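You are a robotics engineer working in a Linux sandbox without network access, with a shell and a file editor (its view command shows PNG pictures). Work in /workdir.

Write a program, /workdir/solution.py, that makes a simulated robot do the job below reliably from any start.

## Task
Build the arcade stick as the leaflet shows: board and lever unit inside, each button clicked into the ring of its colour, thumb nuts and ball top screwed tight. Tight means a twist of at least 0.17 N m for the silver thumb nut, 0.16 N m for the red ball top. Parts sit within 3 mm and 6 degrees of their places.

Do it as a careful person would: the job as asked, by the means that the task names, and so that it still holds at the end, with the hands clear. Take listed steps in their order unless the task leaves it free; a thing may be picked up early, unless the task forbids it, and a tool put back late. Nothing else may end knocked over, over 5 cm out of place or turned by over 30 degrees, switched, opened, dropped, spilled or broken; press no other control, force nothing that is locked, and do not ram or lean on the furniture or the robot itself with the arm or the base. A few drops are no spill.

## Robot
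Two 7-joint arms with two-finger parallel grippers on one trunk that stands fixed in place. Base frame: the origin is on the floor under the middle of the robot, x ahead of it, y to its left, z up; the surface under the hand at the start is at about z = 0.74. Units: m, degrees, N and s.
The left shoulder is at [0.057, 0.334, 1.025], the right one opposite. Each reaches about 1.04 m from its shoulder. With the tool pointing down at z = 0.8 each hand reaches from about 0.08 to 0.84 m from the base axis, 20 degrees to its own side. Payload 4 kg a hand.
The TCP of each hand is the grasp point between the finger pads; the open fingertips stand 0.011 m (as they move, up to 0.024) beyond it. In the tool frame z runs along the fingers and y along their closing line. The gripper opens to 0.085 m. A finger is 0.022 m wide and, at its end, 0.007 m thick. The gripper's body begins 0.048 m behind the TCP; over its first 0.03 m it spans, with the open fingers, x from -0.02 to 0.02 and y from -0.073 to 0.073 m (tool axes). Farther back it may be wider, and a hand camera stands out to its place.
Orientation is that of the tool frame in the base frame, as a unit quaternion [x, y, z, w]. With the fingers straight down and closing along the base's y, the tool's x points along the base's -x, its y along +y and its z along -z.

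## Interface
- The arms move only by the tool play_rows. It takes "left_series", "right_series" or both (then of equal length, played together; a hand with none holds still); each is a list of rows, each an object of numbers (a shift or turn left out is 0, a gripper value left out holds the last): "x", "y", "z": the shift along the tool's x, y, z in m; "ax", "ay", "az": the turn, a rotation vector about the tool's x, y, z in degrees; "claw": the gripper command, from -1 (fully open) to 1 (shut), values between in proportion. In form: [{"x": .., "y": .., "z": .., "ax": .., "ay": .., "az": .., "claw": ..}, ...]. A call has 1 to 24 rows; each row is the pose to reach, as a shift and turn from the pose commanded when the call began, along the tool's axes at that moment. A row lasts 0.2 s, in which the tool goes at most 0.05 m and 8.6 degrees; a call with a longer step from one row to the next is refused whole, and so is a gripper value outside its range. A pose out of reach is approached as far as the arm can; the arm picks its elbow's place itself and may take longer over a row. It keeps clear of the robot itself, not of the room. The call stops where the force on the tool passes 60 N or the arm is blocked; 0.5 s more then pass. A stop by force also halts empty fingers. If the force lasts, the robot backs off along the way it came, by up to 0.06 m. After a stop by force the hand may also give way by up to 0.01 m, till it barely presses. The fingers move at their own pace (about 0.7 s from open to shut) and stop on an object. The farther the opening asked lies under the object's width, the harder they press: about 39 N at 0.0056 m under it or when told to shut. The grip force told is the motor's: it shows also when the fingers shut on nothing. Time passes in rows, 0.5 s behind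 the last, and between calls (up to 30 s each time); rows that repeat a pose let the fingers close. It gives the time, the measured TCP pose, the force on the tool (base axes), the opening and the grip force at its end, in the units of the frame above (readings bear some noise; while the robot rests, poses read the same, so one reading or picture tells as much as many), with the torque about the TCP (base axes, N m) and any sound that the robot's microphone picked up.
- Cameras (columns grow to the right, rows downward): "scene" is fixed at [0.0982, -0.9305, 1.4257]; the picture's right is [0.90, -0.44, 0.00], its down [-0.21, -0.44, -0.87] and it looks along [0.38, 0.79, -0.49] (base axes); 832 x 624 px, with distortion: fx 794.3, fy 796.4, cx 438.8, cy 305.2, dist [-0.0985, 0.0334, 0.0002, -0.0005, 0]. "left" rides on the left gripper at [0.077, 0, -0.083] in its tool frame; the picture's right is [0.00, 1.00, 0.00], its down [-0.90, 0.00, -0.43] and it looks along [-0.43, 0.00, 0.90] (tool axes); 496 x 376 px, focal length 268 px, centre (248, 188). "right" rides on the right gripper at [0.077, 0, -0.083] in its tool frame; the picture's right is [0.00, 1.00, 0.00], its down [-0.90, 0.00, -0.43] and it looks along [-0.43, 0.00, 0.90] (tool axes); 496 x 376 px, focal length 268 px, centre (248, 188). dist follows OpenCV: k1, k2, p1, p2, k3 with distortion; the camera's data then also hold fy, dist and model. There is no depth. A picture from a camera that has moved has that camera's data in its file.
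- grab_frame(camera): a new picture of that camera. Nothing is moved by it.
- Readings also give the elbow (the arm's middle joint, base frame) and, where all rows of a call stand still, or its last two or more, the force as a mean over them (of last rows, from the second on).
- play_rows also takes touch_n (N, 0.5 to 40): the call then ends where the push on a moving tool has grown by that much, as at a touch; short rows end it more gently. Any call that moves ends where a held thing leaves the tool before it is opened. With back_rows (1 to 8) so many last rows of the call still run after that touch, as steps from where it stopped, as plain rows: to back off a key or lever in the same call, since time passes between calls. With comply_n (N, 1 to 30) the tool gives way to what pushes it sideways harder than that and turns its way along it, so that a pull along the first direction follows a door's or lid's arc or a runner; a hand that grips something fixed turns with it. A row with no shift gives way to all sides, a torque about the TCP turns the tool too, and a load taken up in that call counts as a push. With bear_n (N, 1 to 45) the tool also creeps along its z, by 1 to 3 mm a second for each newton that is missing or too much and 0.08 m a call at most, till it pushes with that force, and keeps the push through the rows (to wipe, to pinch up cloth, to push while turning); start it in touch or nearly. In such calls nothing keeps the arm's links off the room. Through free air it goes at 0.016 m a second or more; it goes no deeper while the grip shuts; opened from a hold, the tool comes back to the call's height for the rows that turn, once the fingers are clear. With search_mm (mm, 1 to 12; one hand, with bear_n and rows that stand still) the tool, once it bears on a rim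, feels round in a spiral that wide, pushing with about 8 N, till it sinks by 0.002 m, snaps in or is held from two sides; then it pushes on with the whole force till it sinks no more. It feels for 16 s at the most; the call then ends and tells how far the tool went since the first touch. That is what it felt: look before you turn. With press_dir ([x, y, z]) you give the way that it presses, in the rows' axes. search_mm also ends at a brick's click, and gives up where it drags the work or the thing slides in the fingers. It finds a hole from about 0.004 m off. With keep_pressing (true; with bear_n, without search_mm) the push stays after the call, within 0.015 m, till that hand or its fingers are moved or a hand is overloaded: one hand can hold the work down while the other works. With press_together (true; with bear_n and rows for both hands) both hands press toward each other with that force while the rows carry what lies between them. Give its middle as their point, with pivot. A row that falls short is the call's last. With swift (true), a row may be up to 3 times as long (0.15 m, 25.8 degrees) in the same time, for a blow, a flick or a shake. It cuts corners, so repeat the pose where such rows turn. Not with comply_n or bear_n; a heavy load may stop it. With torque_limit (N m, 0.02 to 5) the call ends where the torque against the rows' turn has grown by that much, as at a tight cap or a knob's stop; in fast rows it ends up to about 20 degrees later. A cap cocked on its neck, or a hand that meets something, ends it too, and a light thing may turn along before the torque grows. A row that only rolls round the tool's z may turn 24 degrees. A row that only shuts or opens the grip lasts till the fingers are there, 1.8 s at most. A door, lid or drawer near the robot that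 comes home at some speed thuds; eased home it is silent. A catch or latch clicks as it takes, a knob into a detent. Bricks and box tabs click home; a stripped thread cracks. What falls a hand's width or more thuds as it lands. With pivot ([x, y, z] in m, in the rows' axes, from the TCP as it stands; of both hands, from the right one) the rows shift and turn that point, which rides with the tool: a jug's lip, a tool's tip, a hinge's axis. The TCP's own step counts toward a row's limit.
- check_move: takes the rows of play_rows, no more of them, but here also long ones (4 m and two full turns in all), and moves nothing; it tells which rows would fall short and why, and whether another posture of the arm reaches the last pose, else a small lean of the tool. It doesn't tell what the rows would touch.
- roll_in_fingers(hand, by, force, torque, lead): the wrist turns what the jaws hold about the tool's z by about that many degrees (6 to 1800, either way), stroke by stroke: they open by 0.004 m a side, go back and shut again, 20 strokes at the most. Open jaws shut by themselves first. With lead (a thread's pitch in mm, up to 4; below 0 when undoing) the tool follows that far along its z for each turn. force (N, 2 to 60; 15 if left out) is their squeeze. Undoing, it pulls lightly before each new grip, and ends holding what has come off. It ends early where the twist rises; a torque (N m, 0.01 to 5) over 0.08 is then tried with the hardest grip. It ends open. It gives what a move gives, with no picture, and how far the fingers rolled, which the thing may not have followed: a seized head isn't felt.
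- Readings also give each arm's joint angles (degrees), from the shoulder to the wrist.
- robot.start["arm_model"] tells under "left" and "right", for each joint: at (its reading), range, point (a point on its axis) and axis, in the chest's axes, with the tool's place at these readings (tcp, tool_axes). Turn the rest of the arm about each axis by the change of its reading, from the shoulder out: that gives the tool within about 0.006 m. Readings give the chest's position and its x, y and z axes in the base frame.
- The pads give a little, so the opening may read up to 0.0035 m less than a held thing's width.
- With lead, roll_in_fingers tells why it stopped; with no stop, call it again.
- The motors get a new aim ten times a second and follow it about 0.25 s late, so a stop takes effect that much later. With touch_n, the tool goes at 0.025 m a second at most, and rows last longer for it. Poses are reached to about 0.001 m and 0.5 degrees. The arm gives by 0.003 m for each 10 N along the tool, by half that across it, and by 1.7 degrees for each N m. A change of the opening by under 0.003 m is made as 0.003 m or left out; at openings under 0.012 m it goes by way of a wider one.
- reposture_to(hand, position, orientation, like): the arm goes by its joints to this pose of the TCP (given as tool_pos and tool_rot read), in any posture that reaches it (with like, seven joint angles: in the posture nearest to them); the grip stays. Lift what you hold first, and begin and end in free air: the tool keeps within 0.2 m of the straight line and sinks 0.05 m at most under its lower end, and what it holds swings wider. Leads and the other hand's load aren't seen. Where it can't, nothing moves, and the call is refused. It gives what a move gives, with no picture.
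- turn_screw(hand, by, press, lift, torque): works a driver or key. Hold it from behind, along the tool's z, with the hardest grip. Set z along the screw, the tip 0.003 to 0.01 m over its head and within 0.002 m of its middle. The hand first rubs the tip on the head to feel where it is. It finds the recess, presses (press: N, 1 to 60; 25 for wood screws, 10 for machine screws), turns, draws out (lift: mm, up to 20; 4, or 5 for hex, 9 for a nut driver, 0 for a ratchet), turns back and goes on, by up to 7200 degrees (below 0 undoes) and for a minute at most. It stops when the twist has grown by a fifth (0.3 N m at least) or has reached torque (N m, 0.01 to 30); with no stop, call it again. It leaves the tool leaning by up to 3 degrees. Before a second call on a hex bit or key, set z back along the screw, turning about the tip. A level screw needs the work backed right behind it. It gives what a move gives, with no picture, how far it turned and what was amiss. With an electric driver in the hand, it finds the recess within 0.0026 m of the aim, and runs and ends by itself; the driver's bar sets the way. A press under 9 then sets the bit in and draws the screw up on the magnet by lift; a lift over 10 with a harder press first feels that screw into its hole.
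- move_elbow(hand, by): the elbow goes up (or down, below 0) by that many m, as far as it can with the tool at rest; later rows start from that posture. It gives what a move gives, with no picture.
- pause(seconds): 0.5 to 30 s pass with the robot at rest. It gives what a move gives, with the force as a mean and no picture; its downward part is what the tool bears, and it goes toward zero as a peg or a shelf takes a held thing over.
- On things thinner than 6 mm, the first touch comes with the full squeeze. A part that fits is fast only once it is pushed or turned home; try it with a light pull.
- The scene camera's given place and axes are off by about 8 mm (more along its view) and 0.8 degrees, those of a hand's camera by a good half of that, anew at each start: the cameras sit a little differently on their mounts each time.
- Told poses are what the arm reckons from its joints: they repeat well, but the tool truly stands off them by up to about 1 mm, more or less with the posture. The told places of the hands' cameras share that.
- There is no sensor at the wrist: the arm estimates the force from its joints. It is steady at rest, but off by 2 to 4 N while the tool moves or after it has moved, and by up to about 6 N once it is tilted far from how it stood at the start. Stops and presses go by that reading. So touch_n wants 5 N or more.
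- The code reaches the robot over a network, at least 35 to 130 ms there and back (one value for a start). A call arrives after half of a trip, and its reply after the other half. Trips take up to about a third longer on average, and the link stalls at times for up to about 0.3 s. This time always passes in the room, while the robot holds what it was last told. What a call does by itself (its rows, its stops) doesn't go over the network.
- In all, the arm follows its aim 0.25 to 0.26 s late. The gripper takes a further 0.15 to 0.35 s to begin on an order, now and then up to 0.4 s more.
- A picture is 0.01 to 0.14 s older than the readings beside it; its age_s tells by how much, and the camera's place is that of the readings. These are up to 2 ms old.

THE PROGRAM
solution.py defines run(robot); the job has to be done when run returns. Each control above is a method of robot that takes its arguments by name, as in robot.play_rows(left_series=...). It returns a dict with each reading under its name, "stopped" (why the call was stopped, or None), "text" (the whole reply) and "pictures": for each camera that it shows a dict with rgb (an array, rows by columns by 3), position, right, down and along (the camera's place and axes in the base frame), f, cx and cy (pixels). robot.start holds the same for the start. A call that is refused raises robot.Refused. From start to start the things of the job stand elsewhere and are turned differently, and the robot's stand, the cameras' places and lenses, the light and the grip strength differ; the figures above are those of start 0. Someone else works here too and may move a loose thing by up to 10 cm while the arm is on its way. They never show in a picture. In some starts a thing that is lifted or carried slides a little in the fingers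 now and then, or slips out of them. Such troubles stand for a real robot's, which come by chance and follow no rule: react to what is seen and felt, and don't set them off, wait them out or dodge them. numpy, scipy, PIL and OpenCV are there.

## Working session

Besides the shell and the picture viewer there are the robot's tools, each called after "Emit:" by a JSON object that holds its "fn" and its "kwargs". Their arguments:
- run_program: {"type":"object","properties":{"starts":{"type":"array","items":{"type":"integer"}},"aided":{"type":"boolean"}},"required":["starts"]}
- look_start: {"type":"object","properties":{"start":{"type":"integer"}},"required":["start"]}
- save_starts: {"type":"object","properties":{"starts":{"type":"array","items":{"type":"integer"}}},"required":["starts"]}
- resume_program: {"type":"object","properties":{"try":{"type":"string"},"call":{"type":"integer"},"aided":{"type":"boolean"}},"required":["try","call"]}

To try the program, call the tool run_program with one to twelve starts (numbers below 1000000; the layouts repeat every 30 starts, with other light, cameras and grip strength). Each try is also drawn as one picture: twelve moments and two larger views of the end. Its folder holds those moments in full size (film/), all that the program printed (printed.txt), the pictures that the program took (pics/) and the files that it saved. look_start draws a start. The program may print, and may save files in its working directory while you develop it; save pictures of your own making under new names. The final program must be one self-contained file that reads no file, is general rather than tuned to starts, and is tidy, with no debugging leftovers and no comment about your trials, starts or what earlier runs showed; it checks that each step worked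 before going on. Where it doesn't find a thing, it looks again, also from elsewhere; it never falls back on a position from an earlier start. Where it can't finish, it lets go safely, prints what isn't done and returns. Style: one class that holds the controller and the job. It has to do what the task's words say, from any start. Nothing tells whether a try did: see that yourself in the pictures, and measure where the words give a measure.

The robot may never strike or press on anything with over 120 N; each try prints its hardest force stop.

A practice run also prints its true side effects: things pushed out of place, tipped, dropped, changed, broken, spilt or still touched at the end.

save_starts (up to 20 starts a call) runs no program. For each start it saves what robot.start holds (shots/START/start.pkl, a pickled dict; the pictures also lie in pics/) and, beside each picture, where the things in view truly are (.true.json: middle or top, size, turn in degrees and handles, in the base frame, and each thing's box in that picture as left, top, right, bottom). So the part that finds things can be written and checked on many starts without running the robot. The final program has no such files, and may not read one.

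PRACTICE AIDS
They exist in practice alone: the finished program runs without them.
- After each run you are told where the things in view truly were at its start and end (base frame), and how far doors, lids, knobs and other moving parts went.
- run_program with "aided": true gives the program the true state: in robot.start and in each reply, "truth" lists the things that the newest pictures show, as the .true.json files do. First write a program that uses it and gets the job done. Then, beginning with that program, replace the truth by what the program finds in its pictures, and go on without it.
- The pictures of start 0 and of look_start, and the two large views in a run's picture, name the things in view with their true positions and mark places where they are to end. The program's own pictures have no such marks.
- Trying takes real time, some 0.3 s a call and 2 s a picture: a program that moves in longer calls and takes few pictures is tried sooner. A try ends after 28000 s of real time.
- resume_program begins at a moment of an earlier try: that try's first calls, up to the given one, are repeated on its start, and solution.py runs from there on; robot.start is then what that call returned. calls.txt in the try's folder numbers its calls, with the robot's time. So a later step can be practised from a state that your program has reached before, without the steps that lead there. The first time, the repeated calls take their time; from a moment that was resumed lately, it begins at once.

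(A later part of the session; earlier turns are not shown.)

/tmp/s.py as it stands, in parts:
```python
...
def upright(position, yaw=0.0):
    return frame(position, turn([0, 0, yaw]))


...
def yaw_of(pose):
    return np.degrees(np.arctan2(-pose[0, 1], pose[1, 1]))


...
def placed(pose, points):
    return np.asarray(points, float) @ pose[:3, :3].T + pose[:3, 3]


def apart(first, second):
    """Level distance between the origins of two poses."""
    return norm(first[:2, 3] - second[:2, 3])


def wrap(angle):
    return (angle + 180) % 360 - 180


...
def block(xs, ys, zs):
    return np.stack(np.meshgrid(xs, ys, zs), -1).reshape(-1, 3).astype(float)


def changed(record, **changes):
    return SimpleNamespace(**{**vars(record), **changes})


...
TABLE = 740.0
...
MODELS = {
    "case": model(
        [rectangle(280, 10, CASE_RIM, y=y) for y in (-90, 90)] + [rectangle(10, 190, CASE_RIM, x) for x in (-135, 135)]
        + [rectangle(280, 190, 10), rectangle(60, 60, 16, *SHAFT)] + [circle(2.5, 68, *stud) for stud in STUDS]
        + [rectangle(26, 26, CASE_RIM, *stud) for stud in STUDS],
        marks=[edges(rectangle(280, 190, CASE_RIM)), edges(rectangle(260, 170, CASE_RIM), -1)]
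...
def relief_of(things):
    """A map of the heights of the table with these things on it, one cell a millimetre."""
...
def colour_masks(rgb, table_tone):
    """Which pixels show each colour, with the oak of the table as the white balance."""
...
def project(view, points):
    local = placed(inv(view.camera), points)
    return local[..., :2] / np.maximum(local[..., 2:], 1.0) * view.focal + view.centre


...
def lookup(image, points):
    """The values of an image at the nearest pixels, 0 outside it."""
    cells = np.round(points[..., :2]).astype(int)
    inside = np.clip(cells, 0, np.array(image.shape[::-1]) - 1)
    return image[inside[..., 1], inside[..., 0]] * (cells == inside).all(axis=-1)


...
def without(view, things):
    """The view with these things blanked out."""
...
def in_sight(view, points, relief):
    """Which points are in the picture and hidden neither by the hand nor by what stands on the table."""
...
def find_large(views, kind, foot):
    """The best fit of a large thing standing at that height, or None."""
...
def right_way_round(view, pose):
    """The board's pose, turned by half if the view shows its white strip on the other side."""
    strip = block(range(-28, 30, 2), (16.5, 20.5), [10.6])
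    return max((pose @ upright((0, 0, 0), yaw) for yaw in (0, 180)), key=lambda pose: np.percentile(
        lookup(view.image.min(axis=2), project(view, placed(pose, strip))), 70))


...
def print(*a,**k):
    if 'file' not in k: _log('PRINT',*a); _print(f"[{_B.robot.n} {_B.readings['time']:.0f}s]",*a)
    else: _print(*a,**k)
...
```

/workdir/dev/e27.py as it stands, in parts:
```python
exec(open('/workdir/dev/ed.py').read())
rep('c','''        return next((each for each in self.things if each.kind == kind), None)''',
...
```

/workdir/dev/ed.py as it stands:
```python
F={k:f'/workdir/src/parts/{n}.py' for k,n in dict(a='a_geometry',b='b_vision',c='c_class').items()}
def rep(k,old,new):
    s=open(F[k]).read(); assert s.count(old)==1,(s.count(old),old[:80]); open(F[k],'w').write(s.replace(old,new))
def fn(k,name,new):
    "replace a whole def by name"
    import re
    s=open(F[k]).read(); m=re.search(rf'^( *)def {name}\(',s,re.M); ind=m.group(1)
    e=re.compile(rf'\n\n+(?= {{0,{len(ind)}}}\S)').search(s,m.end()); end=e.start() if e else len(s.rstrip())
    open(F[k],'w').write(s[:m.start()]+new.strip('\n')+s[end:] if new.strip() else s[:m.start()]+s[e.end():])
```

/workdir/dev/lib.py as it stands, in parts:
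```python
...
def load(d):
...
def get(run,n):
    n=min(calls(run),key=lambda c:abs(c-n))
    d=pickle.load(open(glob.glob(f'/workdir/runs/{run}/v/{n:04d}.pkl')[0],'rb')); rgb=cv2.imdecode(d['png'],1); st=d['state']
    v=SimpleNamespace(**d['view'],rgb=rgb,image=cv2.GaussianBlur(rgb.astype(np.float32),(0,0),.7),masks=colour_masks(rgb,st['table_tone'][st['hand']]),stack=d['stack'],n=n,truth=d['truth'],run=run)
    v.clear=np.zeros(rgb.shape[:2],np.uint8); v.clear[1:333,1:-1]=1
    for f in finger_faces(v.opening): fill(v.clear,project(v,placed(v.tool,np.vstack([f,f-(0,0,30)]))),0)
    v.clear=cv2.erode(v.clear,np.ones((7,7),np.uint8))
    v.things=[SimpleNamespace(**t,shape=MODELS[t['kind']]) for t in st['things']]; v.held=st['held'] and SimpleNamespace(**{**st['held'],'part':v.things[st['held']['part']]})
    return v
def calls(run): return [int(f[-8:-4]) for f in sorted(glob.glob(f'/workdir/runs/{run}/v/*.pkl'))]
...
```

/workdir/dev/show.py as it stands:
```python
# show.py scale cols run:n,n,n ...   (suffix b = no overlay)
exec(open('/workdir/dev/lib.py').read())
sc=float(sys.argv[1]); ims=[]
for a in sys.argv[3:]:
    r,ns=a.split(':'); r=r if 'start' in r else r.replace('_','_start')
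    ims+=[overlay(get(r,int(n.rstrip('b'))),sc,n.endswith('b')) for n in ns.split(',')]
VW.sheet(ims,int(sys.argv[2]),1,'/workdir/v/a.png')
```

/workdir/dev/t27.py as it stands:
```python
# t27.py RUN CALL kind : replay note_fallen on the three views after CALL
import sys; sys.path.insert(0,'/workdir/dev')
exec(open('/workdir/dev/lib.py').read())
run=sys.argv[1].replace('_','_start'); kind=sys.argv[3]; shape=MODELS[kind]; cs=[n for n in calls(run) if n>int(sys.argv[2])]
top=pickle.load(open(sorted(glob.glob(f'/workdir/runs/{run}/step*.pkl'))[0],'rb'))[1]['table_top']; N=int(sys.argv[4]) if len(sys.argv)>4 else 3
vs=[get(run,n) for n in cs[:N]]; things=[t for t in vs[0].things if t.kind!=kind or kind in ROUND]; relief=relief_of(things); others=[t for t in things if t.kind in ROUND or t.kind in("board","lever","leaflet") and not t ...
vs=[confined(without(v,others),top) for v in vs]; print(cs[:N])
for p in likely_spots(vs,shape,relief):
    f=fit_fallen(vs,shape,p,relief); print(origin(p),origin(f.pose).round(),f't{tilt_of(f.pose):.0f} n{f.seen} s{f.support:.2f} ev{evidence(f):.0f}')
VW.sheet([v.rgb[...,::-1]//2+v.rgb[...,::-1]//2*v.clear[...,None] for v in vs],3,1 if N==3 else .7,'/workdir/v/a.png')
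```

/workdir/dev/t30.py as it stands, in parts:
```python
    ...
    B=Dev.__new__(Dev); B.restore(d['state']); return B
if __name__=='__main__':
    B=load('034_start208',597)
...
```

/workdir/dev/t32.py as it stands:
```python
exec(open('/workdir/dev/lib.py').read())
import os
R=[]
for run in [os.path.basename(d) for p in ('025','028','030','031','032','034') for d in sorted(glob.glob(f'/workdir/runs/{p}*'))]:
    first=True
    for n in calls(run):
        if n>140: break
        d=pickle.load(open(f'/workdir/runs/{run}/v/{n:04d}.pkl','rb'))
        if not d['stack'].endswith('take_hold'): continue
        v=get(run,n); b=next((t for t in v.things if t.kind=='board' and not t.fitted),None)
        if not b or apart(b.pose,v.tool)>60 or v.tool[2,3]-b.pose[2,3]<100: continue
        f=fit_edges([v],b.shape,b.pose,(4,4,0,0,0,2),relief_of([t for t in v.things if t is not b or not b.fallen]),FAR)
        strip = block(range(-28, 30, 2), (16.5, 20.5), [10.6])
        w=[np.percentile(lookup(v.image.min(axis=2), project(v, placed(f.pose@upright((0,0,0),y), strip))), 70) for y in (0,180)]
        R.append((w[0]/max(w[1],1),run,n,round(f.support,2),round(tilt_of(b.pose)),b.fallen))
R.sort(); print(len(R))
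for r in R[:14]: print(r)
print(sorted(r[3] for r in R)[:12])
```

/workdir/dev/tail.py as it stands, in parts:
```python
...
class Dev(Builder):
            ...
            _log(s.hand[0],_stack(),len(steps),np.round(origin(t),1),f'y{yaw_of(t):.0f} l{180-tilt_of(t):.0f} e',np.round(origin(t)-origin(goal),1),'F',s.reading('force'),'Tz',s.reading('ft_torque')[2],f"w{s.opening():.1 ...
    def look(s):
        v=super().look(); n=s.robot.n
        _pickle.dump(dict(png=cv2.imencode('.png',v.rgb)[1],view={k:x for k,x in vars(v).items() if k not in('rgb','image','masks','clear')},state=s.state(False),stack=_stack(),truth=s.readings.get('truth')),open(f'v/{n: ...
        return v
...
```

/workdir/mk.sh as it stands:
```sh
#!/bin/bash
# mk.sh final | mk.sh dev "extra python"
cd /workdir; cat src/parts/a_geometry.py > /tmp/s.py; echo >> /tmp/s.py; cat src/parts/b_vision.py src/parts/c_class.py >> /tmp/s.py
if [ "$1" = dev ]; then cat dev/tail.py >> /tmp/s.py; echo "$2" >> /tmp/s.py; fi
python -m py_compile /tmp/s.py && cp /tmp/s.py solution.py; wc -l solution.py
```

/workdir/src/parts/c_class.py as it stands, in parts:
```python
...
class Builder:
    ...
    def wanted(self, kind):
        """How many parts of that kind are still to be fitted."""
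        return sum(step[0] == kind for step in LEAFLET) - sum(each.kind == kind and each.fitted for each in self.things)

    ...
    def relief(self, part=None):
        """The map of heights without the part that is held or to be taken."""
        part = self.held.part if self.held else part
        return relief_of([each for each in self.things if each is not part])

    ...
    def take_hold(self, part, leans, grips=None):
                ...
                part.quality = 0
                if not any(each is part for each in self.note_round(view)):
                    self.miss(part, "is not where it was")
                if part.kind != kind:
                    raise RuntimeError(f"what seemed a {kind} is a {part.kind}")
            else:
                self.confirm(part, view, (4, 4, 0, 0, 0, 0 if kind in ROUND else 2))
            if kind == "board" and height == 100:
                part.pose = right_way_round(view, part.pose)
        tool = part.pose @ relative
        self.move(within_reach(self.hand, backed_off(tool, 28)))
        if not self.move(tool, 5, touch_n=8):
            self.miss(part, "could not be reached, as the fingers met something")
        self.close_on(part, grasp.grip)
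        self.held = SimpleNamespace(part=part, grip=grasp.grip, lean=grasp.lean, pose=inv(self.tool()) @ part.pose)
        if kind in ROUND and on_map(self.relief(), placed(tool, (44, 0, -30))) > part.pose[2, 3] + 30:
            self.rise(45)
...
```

```bash
cd /workdir && sed -i "s/if not b or apart/if b: b.fallen=getattr(b,'fallen',False)\n        if not b or apart/" dev/t32.py && python dev/t32.py; cat > dev/t33.py <<'EOF'
# board in first survey
exec(open('/workdir/dev/lib.py').read())
import os
from multiprocessing import Pool
cv2.setNumThreads(1)
def one(run):
    vs=[get(run,n) for n in calls(run) if 9<n<25]
    d=pickle.load(open(f'/workdir/runs/{run}/step0.pkl','rb'))[1]
    T=[SimpleNamespace(**t,shape=MODELS[t['kind']]) for t in d['things']]
    vs=[changed(v,camera=v.told@d['mount']['left'],masks=colour_masks(v.rgb,d['table_tone']['left'])) for v in vs]
    b=next((t for t in T if t.kind=='board'),None)
    f=find_large([without(v,[t for t in T if t.kind in('panel','rest','case')]) for v in vs],'board',TABLE)
    return run[-3:],b is not None,f and round(f.support,2),f and b and (round(apart(f.pose,b.pose),1),round(wrap(yaw_of(f.pose)-yaw_of(b.pose))))
if __name__=='__main__':
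    with Pool(2) as p: print(p.map(one,[os.path.basename(d) for p in ('025','034') for d in sorted(glob.glob(f'/workdir/runs/{p}*'))]))
EOF
python dev/t33.py | sed 's/np.float64//g'; python dev/t27.py 034_start200 137 board 2>&1 | tail -12 | cut -c1-160
```

```text
60
(np.float32(0.5137988), '034_start200', 76, np.float64(0.56), 7, True)
(np.float32(0.5737614), '030_start36', 53, np.float64(0.6), 7, True)
(np.float32(0.61702794), '025_start162', 26, np.float64(0.95), 0, False)
(np.float32(1.0789346), '032_start38', 45, np.float64(1.0), 179, True)
(np.float32(1.5461851), '030_start39', 106, np.float64(0.72), 0, np.True_)
(np.float32(1.6239132), '030_start39', 133, np.float64(0.69), 0, np.True_)
(np.float32(1.6247662), '030_start59', 106, np.float64(0.72), 0, np.True_)
(np.float32(1.6433426), '030_start39', 79, np.float64(0.77), 0, np.True_)
(np.float32(1.6537716), '030_start38', 79, np.float64(0.88), 18, True)
(np.float32(1.6604587), '025_start169', 26, np.float64(0.97), 0, False)
(np.float32(1.662656), '030_start37', 81, np.float64(0.78), 8, True)
(np.float32(1.6810572), '030_start39', 26, np.float64(0.95), 0, False)
(np.float32(1.6868532), '025_start167', 26, np.float64(0.99), 0, False)
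(np.float32(1.6936929), '030_start59', 133, np.float64(0.71), 0, np.True_)
[np.float64(0.56), np.float64(0.6), np.float64(0.69), np.float64(0.7), np.float64(0.71), np.float64(0.72), np.float64(0.72), np.float64(0.72), np.float64(0.77), np.float64(0.78), np.float64(0.78), np.float64(0.84)]
[('153', False, None, None), ('155', True, (0.82), ((0.0), 0)), ('161', True, (0.97), ((0.0), 0)), ('162', True, (0.92), ((0.0), 0)), ('163', True, (0.93), ((0.0), 0)), ('164', True, (0.97), ((0.0), 0)), ('166', True, (0.99), ((0.0), 0)), ('167', True, (0.91), ((0.0), 0)), ('168', True, (0.91), ((0.0), 0)), ('169', True, (0.9), ((0.0), 0)), ('172', True, (0.91), ((0.0), 0)), ('177', True, (0.96), ((0.0), 0)), ('183', False, None, None), ('184', True, (0.96), ((0.0), 0)), ('190', True, (0.96), ((0.1), 0)), ('191', True, (0.93), ((0.0), 0)), ('193', True, (0.95), ((0.0), 0)), ('194', True, (0.83), ((0.0), 0)), ('200', True, (0.91), ((0.0), 0)), ('201', True, (0.94), ((0.0), 0)), ('202', True, (0.9), ((0.0), 0)), ('205', True, (0.96), ((0.0), 0)), ('208', True, (0.85), ((0.0), 0)), ('209', True, (0.96), ((0.0), 0))]
Traceback (most recent call last):
  File "/workdir/dev/t27.py", line 5, in <module>
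    top=pickle.load(open(sorted(glob.glob(f'/workdir/runs/{run}/step*.pkl'))[0],'rb'))[1]['table_top']; N=int(sys.argv[4]) if len(sys.argv)>4 else 3
                         ~~~~~~~~~~~~~~~~~~~~~~~~~~~~~~~~~~~~~~~~~~~~~~~~~~~^^^
IndexError: list index out of range
```

```bash
cd /workdir && python dev/show.py 1 3 025_162:26b 030_36:53 025_169:26b; python dev/t27.py 034_200 137 board 2>&1 | tail -12 | cut -c1-160;  W=150 ./lg 025_162 24 60 'FIT|PRINT|STEP' | head
```

```text
[140, 142, 144]
[568. 152. 760.] [567. 153. 759.] t9 n654 s0.79 ev187
[530. 204. 760.] [533. 202. 773.] t170 n371 s0.20 ev-111
[562.  86. 740.] [568.  91. 735.] t35 n222 s0.22 ev-62
[590. 210. 740.] [588. 214. 757.] t146 n247 s0.14 ev-88
[510. 124. 760.] [505. 119. 741.] t13 n226 s0.40 ev-22
[504. 158. 780.] [503. 158. 799.] t168 n361 s0.26 ev-88
[472. 238. 740.] [470. 238. 740.] t20 n0 s0.00 ev-0
[546. 274. 740.] [546. 274. 740.] t0 n0 s0.00 ev-0
[520.  96. 780.] [519.  94. 797.] t170 n327 s0.18 ev-104
[636. 114. 740.] [641. 111. 742.] t22 n133 s0.20 ev-40
24 40s FIT get_bearings/calibrate_on_panel d [-1.77 2.52 0.] r [0. 0. 0.9] at [550.23 538.52 762.] yaw -95.10 n 5629 sup 0.84 mount [-0.23 -1.17 -0.38
24 40s STEP 0 board case (48, 14, 15) real 92
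26 54s FIT take/confirm d [0.07 -0.17 0.] r [0. 0. -0.1] at [431.39 428.31 740.] yaw -96.86 n 118 sup 0.95
28 56s FIT take/confirm d [-0.12 -0.09 0.] r [0. 0. -0.03] at [431.26 428.22 740.] yaw -96.89 n 91 sup 0.92
32 60s FIT take/measure_hold d [-0.13 -0.37 0.04] r [0.2 -0.35 0.11] at [0.18 18.29 27.74] yaw 0.20 n 106 sup 0.68
36 65s FIT insert/check_hold/measure_hold d [0.46 0.42 -0.6] r [-0.05 -0.02 -0.28] at [0.65 18.71 27.15] yaw -0.08 n 107 sup 0.82
36 65s FIT insert/confirm d [-0.01 0.04 0.38] r [0. 0. -0.1] at [544.79 220.69 740.38] yaw -86.57 n 167 sup 0.90
41 74s FIT insert/measure_hold d [-0.24 -0.2 -0.17] r [-0. 1.06 -0.03] at [0.41 18.51 26.98] yaw -0.12 n 107 sup 0.70
46 79s FIT check_seat d [-0.11 -0.29 0.38] r [0.41 0.34 -0.28] at [561.54 173.32 755.77] yaw -86.80 n 173 sup 0.85
46 79s STEP 1 lever case (-78, -8, 10.3) real 125
```

View /workdir/v/a.png

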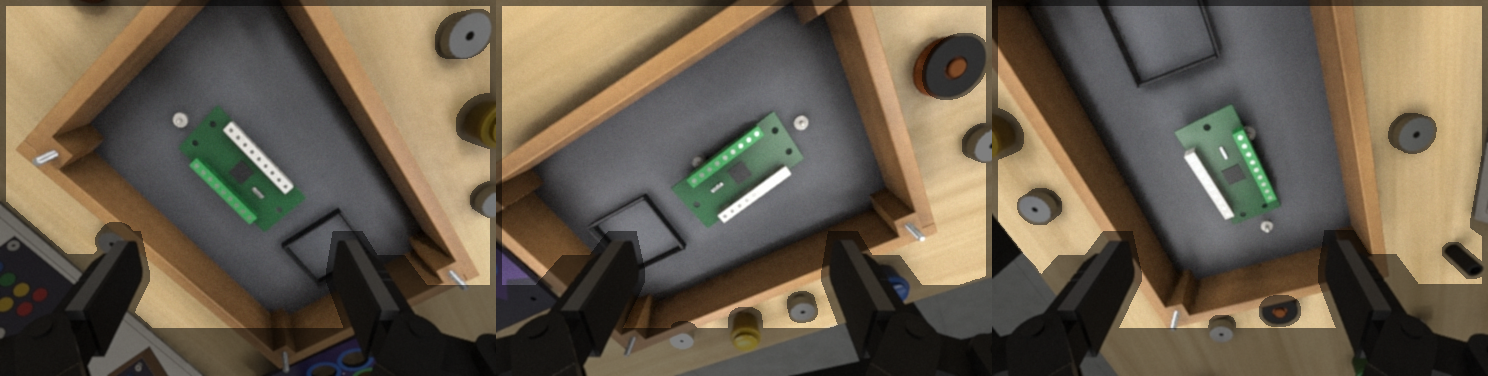

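```bash
cd /workdir && python - <<'EOF'
exec(open('/workdir/dev/ed.py').read())
fn('b','right_way_round','''def right_way_round(view, pose, relief):
    """The board's pose, turned by half if the view shows its white and its green strip swapped."""
    whiteness = 1.0 * view.masks["pale"] - view.masks["green"]
    white, green = (lookup(whiteness, project(view, strip)) @ in_sight(view, strip, relief) for strip in
                    (placed(pose, block(range(-28, 30, 2), (y - 2, y + 2), [10.6])) for y in (18.5, -18.5)))
    return pose @ upright((0, 0, 0), 180 * (green > white + 15))
''')
rep('c','right_way_round(view, part.pose)','right_way_round(view, part.pose, self.relief(part))')
s=open('dev/t32.py').read()
a=s.index('        strip = '); b=s.index('        R.append')
s=s[:a]+'''        relief=relief_of([t for t in v.things if t is not b]); whiteness=1.*v.masks['pale']-v.masks['green']
        w=[lookup(whiteness, project(v, strip)) @ in_sight(v, strip, relief) for strip in (placed(f.pose, block(range(-28, 30, 2), (y - 2, y + 2), [10.6])) for y in (18.5, -18.5))]
'''+s[b:].replace('w[0]/max(w[1],1)','w[0]-w[1]')
open('dev/t32.py','w').write(s)
EOF
./mk.sh dev "STEPS=[0,1,2]"; python dev/t32.py | sed 's/np.float64//g' | head -10
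```

```text
1437 solution.py
60
((-116.0), '030_start36', 53, (0.6), 7, True)
((-116.0), '034_start200', 76, (0.56), 7, True)
((0.0), '032_start38', 45, (1.0), 179, True)
((60.0), '025_start162', 26, (0.95), 0, False)
((106.0), '030_start37', 54, (0.93), 16, True)
((111.0), '030_start37', 81, (0.78), 8, True)
((113.0), '030_start37', 108, (0.94), 17, True)
((113.0), '030_start40', 107, (0.93), 0, np.False_)
((114.0), '025_start167', 26, (0.99), 0, False)
```

Emit:
{"fn": "run_program", "kwargs": {"starts": [200,202,183,194], "aided": true}}

```text
start 200: the program ran to its end; ended at 41 s after 24 calls; force stops 0; side effects: none; picture: runs/039_start200/film.png
truly, at the start (base frame, m): arcade stick case middle [0.559, 0.182, 0.774], turned -81.0 degrees; encoder board middle [0.427, 0.375, 0.745], turned 39.0 degrees; lever unit middle [0.383, 0.523, 0.78], turned -29.0 degrees; top panel middle [0.576, 0.51, 0.764], turned -82.0 degrees; shaft cover middle [0.762, 0.03, 0.754], turned 46.0 degrees; dust washer middle [0.587, -0.01, 0.754], turned -64.0 degrees; silver thumb nut middle [0.394, 0.144, 0.746], turned 85.0 degrees; silver thumb nut middle [0.707, 0.157, 0.746], turned 118.0 degrees; silver thumb nut middle [0.52, -0.037, 0.746], turned -23.0 degrees; silver thumb nut middle [0.396, 0.283, 0.746], turned -132.0 degrees; red arcade button middle [0.497, -0.219, 0.755], turned 60.0 degrees; yellow arcade button middle [0.389, 0.21, 0.755], turned 99.0 degrees; green arcade button middle [0.68, -0.127, 0.755], turned -141.0 degrees; blue arcade button middle [0.406, 0.056, 0.755], turned -124.0 degrees; red arcade button middle [0.477, -0.146, 0.755], turned 5.0 degrees; yellow arcade button middle [0.544, -0.304, 0.755],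 turned -178.0 degrees
truly, at the end (base frame, m): arcade stick case middle [0.559, 0.182, 0.774], turned -81.0 degrees; encoder board middle [0.427, 0.375, 0.745], turned 39.0 degrees; lever unit middle [0.383, 0.523, 0.78], turned -29.0 degrees; top panel middle [0.576, 0.51, 0.764], turned -82.0 degrees; shaft cover middle [0.762, 0.03, 0.754], turned 46.0 degrees; silver thumb nut middle [0.394, 0.144, 0.746], turned 85.0 degrees; silver thumb nut middle [0.707, 0.157, 0.746], turned 118.0 degrees; silver thumb nut middle [0.52, -0.037, 0.746], turned -23.0 degrees; silver thumb nut middle [0.396, 0.283, 0.746], turned -132.0 degrees; red arcade button middle [0.497, -0.219, 0.755], turned 60.0 degrees; yellow arcade button middle [0.389, 0.21, 0.755], turned 99.0 degrees; green arcade button middle [0.68, -0.127, 0.755], turned -141.0 degrees; blue arcade button middle [0.406, 0.056, 0.755], turned -124.0 degrees; red arcade button middle [0.477, -0.146, 0.755], turned 5.0 degrees; yellow arcade button middle [0.544, -0.304, 0.755], turned -178.0 degrees; green arcade button middle [0.765, -0.263, 0.755], turned 44.0 degrees
ild()
         ~~~~~~~~^^
  File "solution.py", line 1358, in build
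    self.get_bearings()
    ~~~~~~~~~~~~~~~~~^^
  File "solution.py", line 1311, in get_bearings
    self.things.append(thing("spool", frame((*self.find("washer").pose[:2, 3], TABLE))))
                                              ~~~~~~~~~^^^^^^^^^^
  File "solution.py", line 906, in find
    return min(surest, key=lambda part: (not part.fallen, apart(part.pose, SHOULDER["left"])))
ValueError: min() iterable argument is empty

start 202: the program ran to its end; ended at 55 s after 28 calls; force stops 0; side effects: none; picture: runs/039_start202/film.png
truly, at the start (base frame, m): arcade stick case middle [0.676, 0.165, 0.774], turned -88.0 degrees; encoder board middle [0.658, 0.379, 0.745], turned 14.0 degrees; lever unit middle [0.533, 0.639, 0.78], turned -154.0 degrees; top panel middle [0.723, 0.501, 0.764], turned -92.0 degrees; shaft cover middle [0.48, 0.081, 0.754], turned -117.0 degrees; dust washer middle [0.717, -0.029, 0.754], turned -95.0 degrees; silver thumb nut middle [0.513, 0.388, 0.746], turned 128.0 degrees; silver thumb nut middle [0.416, 0.044, 0.746], turned 124.0 degrees; silver thumb nut middle [0.499, 0.152, 0.746], turned 133.0 degrees; silver thumb nut middle [0.484, 0.219, 0.746], turned 100.0 degrees; red arcade button middle [0.414, -0.24, 0.755], turned -7.0 degrees; yellow arcade button middle [0.557, -0.268, 0.755], turned 143.0 degrees; green arcade button middle [0.51, -0.041, 0.755], turned 39.0 degrees; blue arcade button middle [0.431, -0.138, 0.755], turned -148.0 degrees; red arcade button middle [0.563, -0.116, 0.755], turned 122.0 degrees; yellow arcade button middle [0.573, -0.021, 0.755], turned 1.0 degrees
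truly, at the end (base frame, m): arcade stick case middle [0.676, 0.165, 0.774], turned -88.0 degrees; encoder board middle [0.658, 0.379, 0.745], turned 14.0 degrees; lever unit middle [0.533, 0.639, 0.78], turned -154.0 degrees; top panel middle [0.723, 0.501, 0.764], turned -92.0 degrees; shaft cover middle [0.48, 0.081, 0.754], turned -117.0 degrees; silver thumb nut middle [0.513, 0.388, 0.746], turned 128.0 degrees; silver thumb nut middle [0.416, 0.044, 0.746], turned 124.0 degrees; silver thumb nut middle [0.499, 0.152, 0.746], turned 133.0 degrees; silver thumb nut middle [0.484, 0.219, 0.746], turned 100.0 degrees; red arcade button middle [0.414, -0.24, 0.755], turned -7.0 degrees; yellow arcade button middle [0.557, -0.268, 0.755], turned 143.0 degrees; green arcade button middle [0.51, -0.041, 0.755], turned 39.0 degrees; blue arcade button middle [0.431, -0.138, 0.755], turned -148.0 degrees; red arcade button middle [0.563, -0.116, 0.755], turned 122.0 degrees; yellow arcade button middle [0.573, -0.021, 0.755], turned 1.0 degrees; green arcade button middle [0.481, 0.033, 0.755], turned -125.0 degrees
ild()
         ~~~~~~~~^^
  File "solution.py", line 1358, in build
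    self.get_bearings()
    ~~~~~~~~~~~~~~~~~^^
  File "solution.py", line 1311, in get_bearings
    self.things.append(thing("spool", frame((*self.find("washer").pose[:2, 3], TABLE))))
                                              ~~~~~~~~~^^^^^^^^^^
  File "solution.py", line 906, in find
    return min(surest, key=lambda part: (not part.fallen, apart(part.pose, SHOULDER["left"])))
ValueError: min() iterable argument is empty

start 183: the program ran to its end; ended at 42 s after 24 calls; force stops 0; side effects: none; picture: runs/039_start183/film.png
truly, at the start (base frame, m): arcade stick case middle [0.68, 0.147, 0.774], turned -99.0 degrees; encoder board middle [0.645, 0.35, 0.745], turned 5.0 degrees; lever unit middle [0.615, 0.727, 0.78], turned 26.0 degrees; top panel middle [0.694, 0.474, 0.764], turned -111.0 degrees; shaft cover middle [0.435, -0.091, 0.754], turned 98.0 degrees; dust washer middle [0.714, -0.065, 0.754], turned -106.0 degrees; silver thumb nut middle [0.653, -0.077, 0.746], turned -34.0 degrees; silver thumb nut middle [0.549, 0.259, 0.746], turned -17.0 degrees; silver thumb nut middle [0.426, -0.014, 0.746], turned -105.0 degrees; silver thumb nut middle [0.535, 0.084, 0.746], turned -113.0 degrees; red arcade button middle [0.475, -0.155, 0.755], turned -81.0 degrees; yellow arcade button middle [0.795, -0.182, 0.755], turned -117.0 degrees; green arcade button middle [0.486, 0.16, 0.755], turned -168.0 degrees; blue arcade button middle [0.518, -0.27, 0.755], turned -76.0 degrees; red arcade button middle [0.446, 0.092, 0.755], turned 155.0 degrees; yellow arcade button middle [0.49, -0.054, 0.755], turned 49.0 degrees
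truly, at the end (base frame, m): arcade stick case middle [0.68, 0.147, 0.774], turned -99.0 degrees; encoder board middle [0.645, 0.35, 0.745], turned 5.0 degrees; lever unit middle [0.615, 0.727, 0.78], turned 26.0 degrees; top panel middle [0.694, 0.474, 0.764], turned -111.0 degrees; shaft cover middle [0.435, -0.091, 0.754], turned 98.0 degrees; dust washer middle [0.714, -0.065, 0.754], turned -106.0 degrees; silver thumb nut middle [0.653, -0.077, 0.746], turned -34.0 degrees; silver thumb nut middle [0.549, 0.259, 0.746], turned -17.0 degrees; silver thumb nut middle [0.426, -0.014, 0.746], turned -105.0 degrees; silver thumb nut middle [0.535, 0.084, 0.746], turned -113.0 degrees; red arcade button middle [0.475, -0.155, 0.755], turned -81.0 degrees; yellow arcade button middle [0.795, -0.182, 0.755], turned -117.0 degrees; green arcade button middle [0.486, 0.16, 0.755], turned -168.0 degrees; blue arcade button middle [0.518, -0.27, 0.755], turned -76.0 degrees; red arcade button middle [0.446, 0.092, 0.755], turned 155.0 degrees; yellow arcade button middle [0.49, -0.054, 0.755], turned 49.0 degrees
ild()
         ~~~~~~~~^^
  File "solution.py", line 1358, in build
    self.get_bearings()
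    ~~~~~~~~~~~~~~~~~^^
  File "solution.py", line 1311, in get_bearings
    self.things.append(thing("spool", frame((*self.find("washer").pose[:2, 3], TABLE))))
                                              ~~~~~~~~~^^^^^^^^^^
  File "solution.py", line 906, in find
    return min(surest, key=lambda part: (not part.fallen, apart(part.pose, SHOULDER["left"])))
ValueError: min() iterable argument is empty

start 194: the program ran to its end; ended at 43 s after 24 calls; force stops 0; side effects: none; picture: runs/039_start194/film.png
truly, at the start (base frame, m): arcade stick case middle [0.629, 0.122, 0.774], turned -93.0 degrees; encoder board middle [0.611, 0.322, 0.745], turned -162.0 degrees; lever unit middle [0.488, 0.565, 0.78], turned -9.0 degrees; top panel middle [0.663, 0.465, 0.764], turned -88.0 degrees; shaft cover middle [0.522, -0.342, 0.754], turned -6.0 degrees; dust washer middle [0.726, -0.08, 0.754], turned -100.0 degrees; silver thumb nut middle [0.461, 0.319, 0.746], turned -61.0 degrees; silver thumb nut middle [0.439, -0.02, 0.746], turned 14.0 degrees; silver thumb nut middle [0.496, 0.384, 0.746], turned -160.0 degrees; silver thumb nut middle [0.48, 0.16, 0.746], turned 165.0 degrees; red arcade button middle [0.428, -0.134, 0.755], turned -100.0 degrees; yellow arcade button middle [0.519, -0.156, 0.755], turned -78.0 degrees; green arcade button middle [0.495, -0.296, 0.755], turned 18.0 degrees; blue arcade button middle [0.614, -0.342, 0.755], turned 45.0 degrees; red arcade button middle [0.454, 0.046, 0.755], turned -25.0 degrees; yellow arcade button middle [0.629, -0.205, 0.755], turned 36.0 degrees
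truly, at the end (base frame, m): arcade stick case middle [0.629, 0.122, 0.774], turned -93.0 degrees; encoder board middle [0.611, 0.322, 0.745], turned -162.0 degrees; lever unit middle [0.488, 0.565, 0.78], turned -9.0 degrees; top panel middle [0.663, 0.465, 0.764], turned -88.0 degrees; shaft cover middle [0.522, -0.342, 0.754], turned -6.0 degrees; dust washer middle [0.726, -0.08, 0.754], turned -100.0 degrees; silver thumb nut middle [0.461, 0.319, 0.746], turned -61.0 degrees; silver thumb nut middle [0.439, -0.02, 0.746], turned 14.0 degrees; silver thumb nut middle [0.496, 0.384, 0.746], turned -160.0 degrees; silver thumb nut middle [0.48, 0.16, 0.746], turned 165.0 degrees; red arcade button middle [0.428, -0.134, 0.755], turned -100.0 degrees; yellow arcade button middle [0.519, -0.156, 0.755], turned -78.0 degrees; green arcade button middle [0.495, -0.296, 0.755], turned 18.0 degrees; blue arcade button middle [0.614, -0.342, 0.755], turned 45.0 degrees; red arcade button middle [0.454, 0.046, 0.755], turned -25.0 degrees; yellow arcade button middle [0.629, -0.205, 0.755], turned 36.0 degrees
ild()
         ~~~~~~~~^^
  File "solution.py", line 1358, in build
    self.get_bearings()
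    ~~~~~~~~~~~~~~~~~^^
  File "solution.py", line 1311, in get_bearings
    self.things.append(thing("spool", frame((*self.find("washer").pose[:2, 3], TABLE))))
                                              ~~~~~~~~~^^^^^^^^^^
  File "solution.py", line 906, in find
    return min(surest, key=lambda part: (not part.fallen, apart(part.pose, SHOULDER["left"])))
ValueError: min() iterable argument is empty
```

```bash
cd /workdir && python - <<'EOF'
s=open('dev/tail.py').read()
s=s.replace("    def look(s):","    def wanted(s,kind): return super().wanted(kind) if STEPS is None else sum(x[0]==kind for x in _ALL)-sum(t.kind==kind and t.fitted for t in s.things)\n    def look(s):")
open('dev/tail.py','w').write(s)
EOF
./mk.sh dev ""
```

```text
1438 solution.py
```

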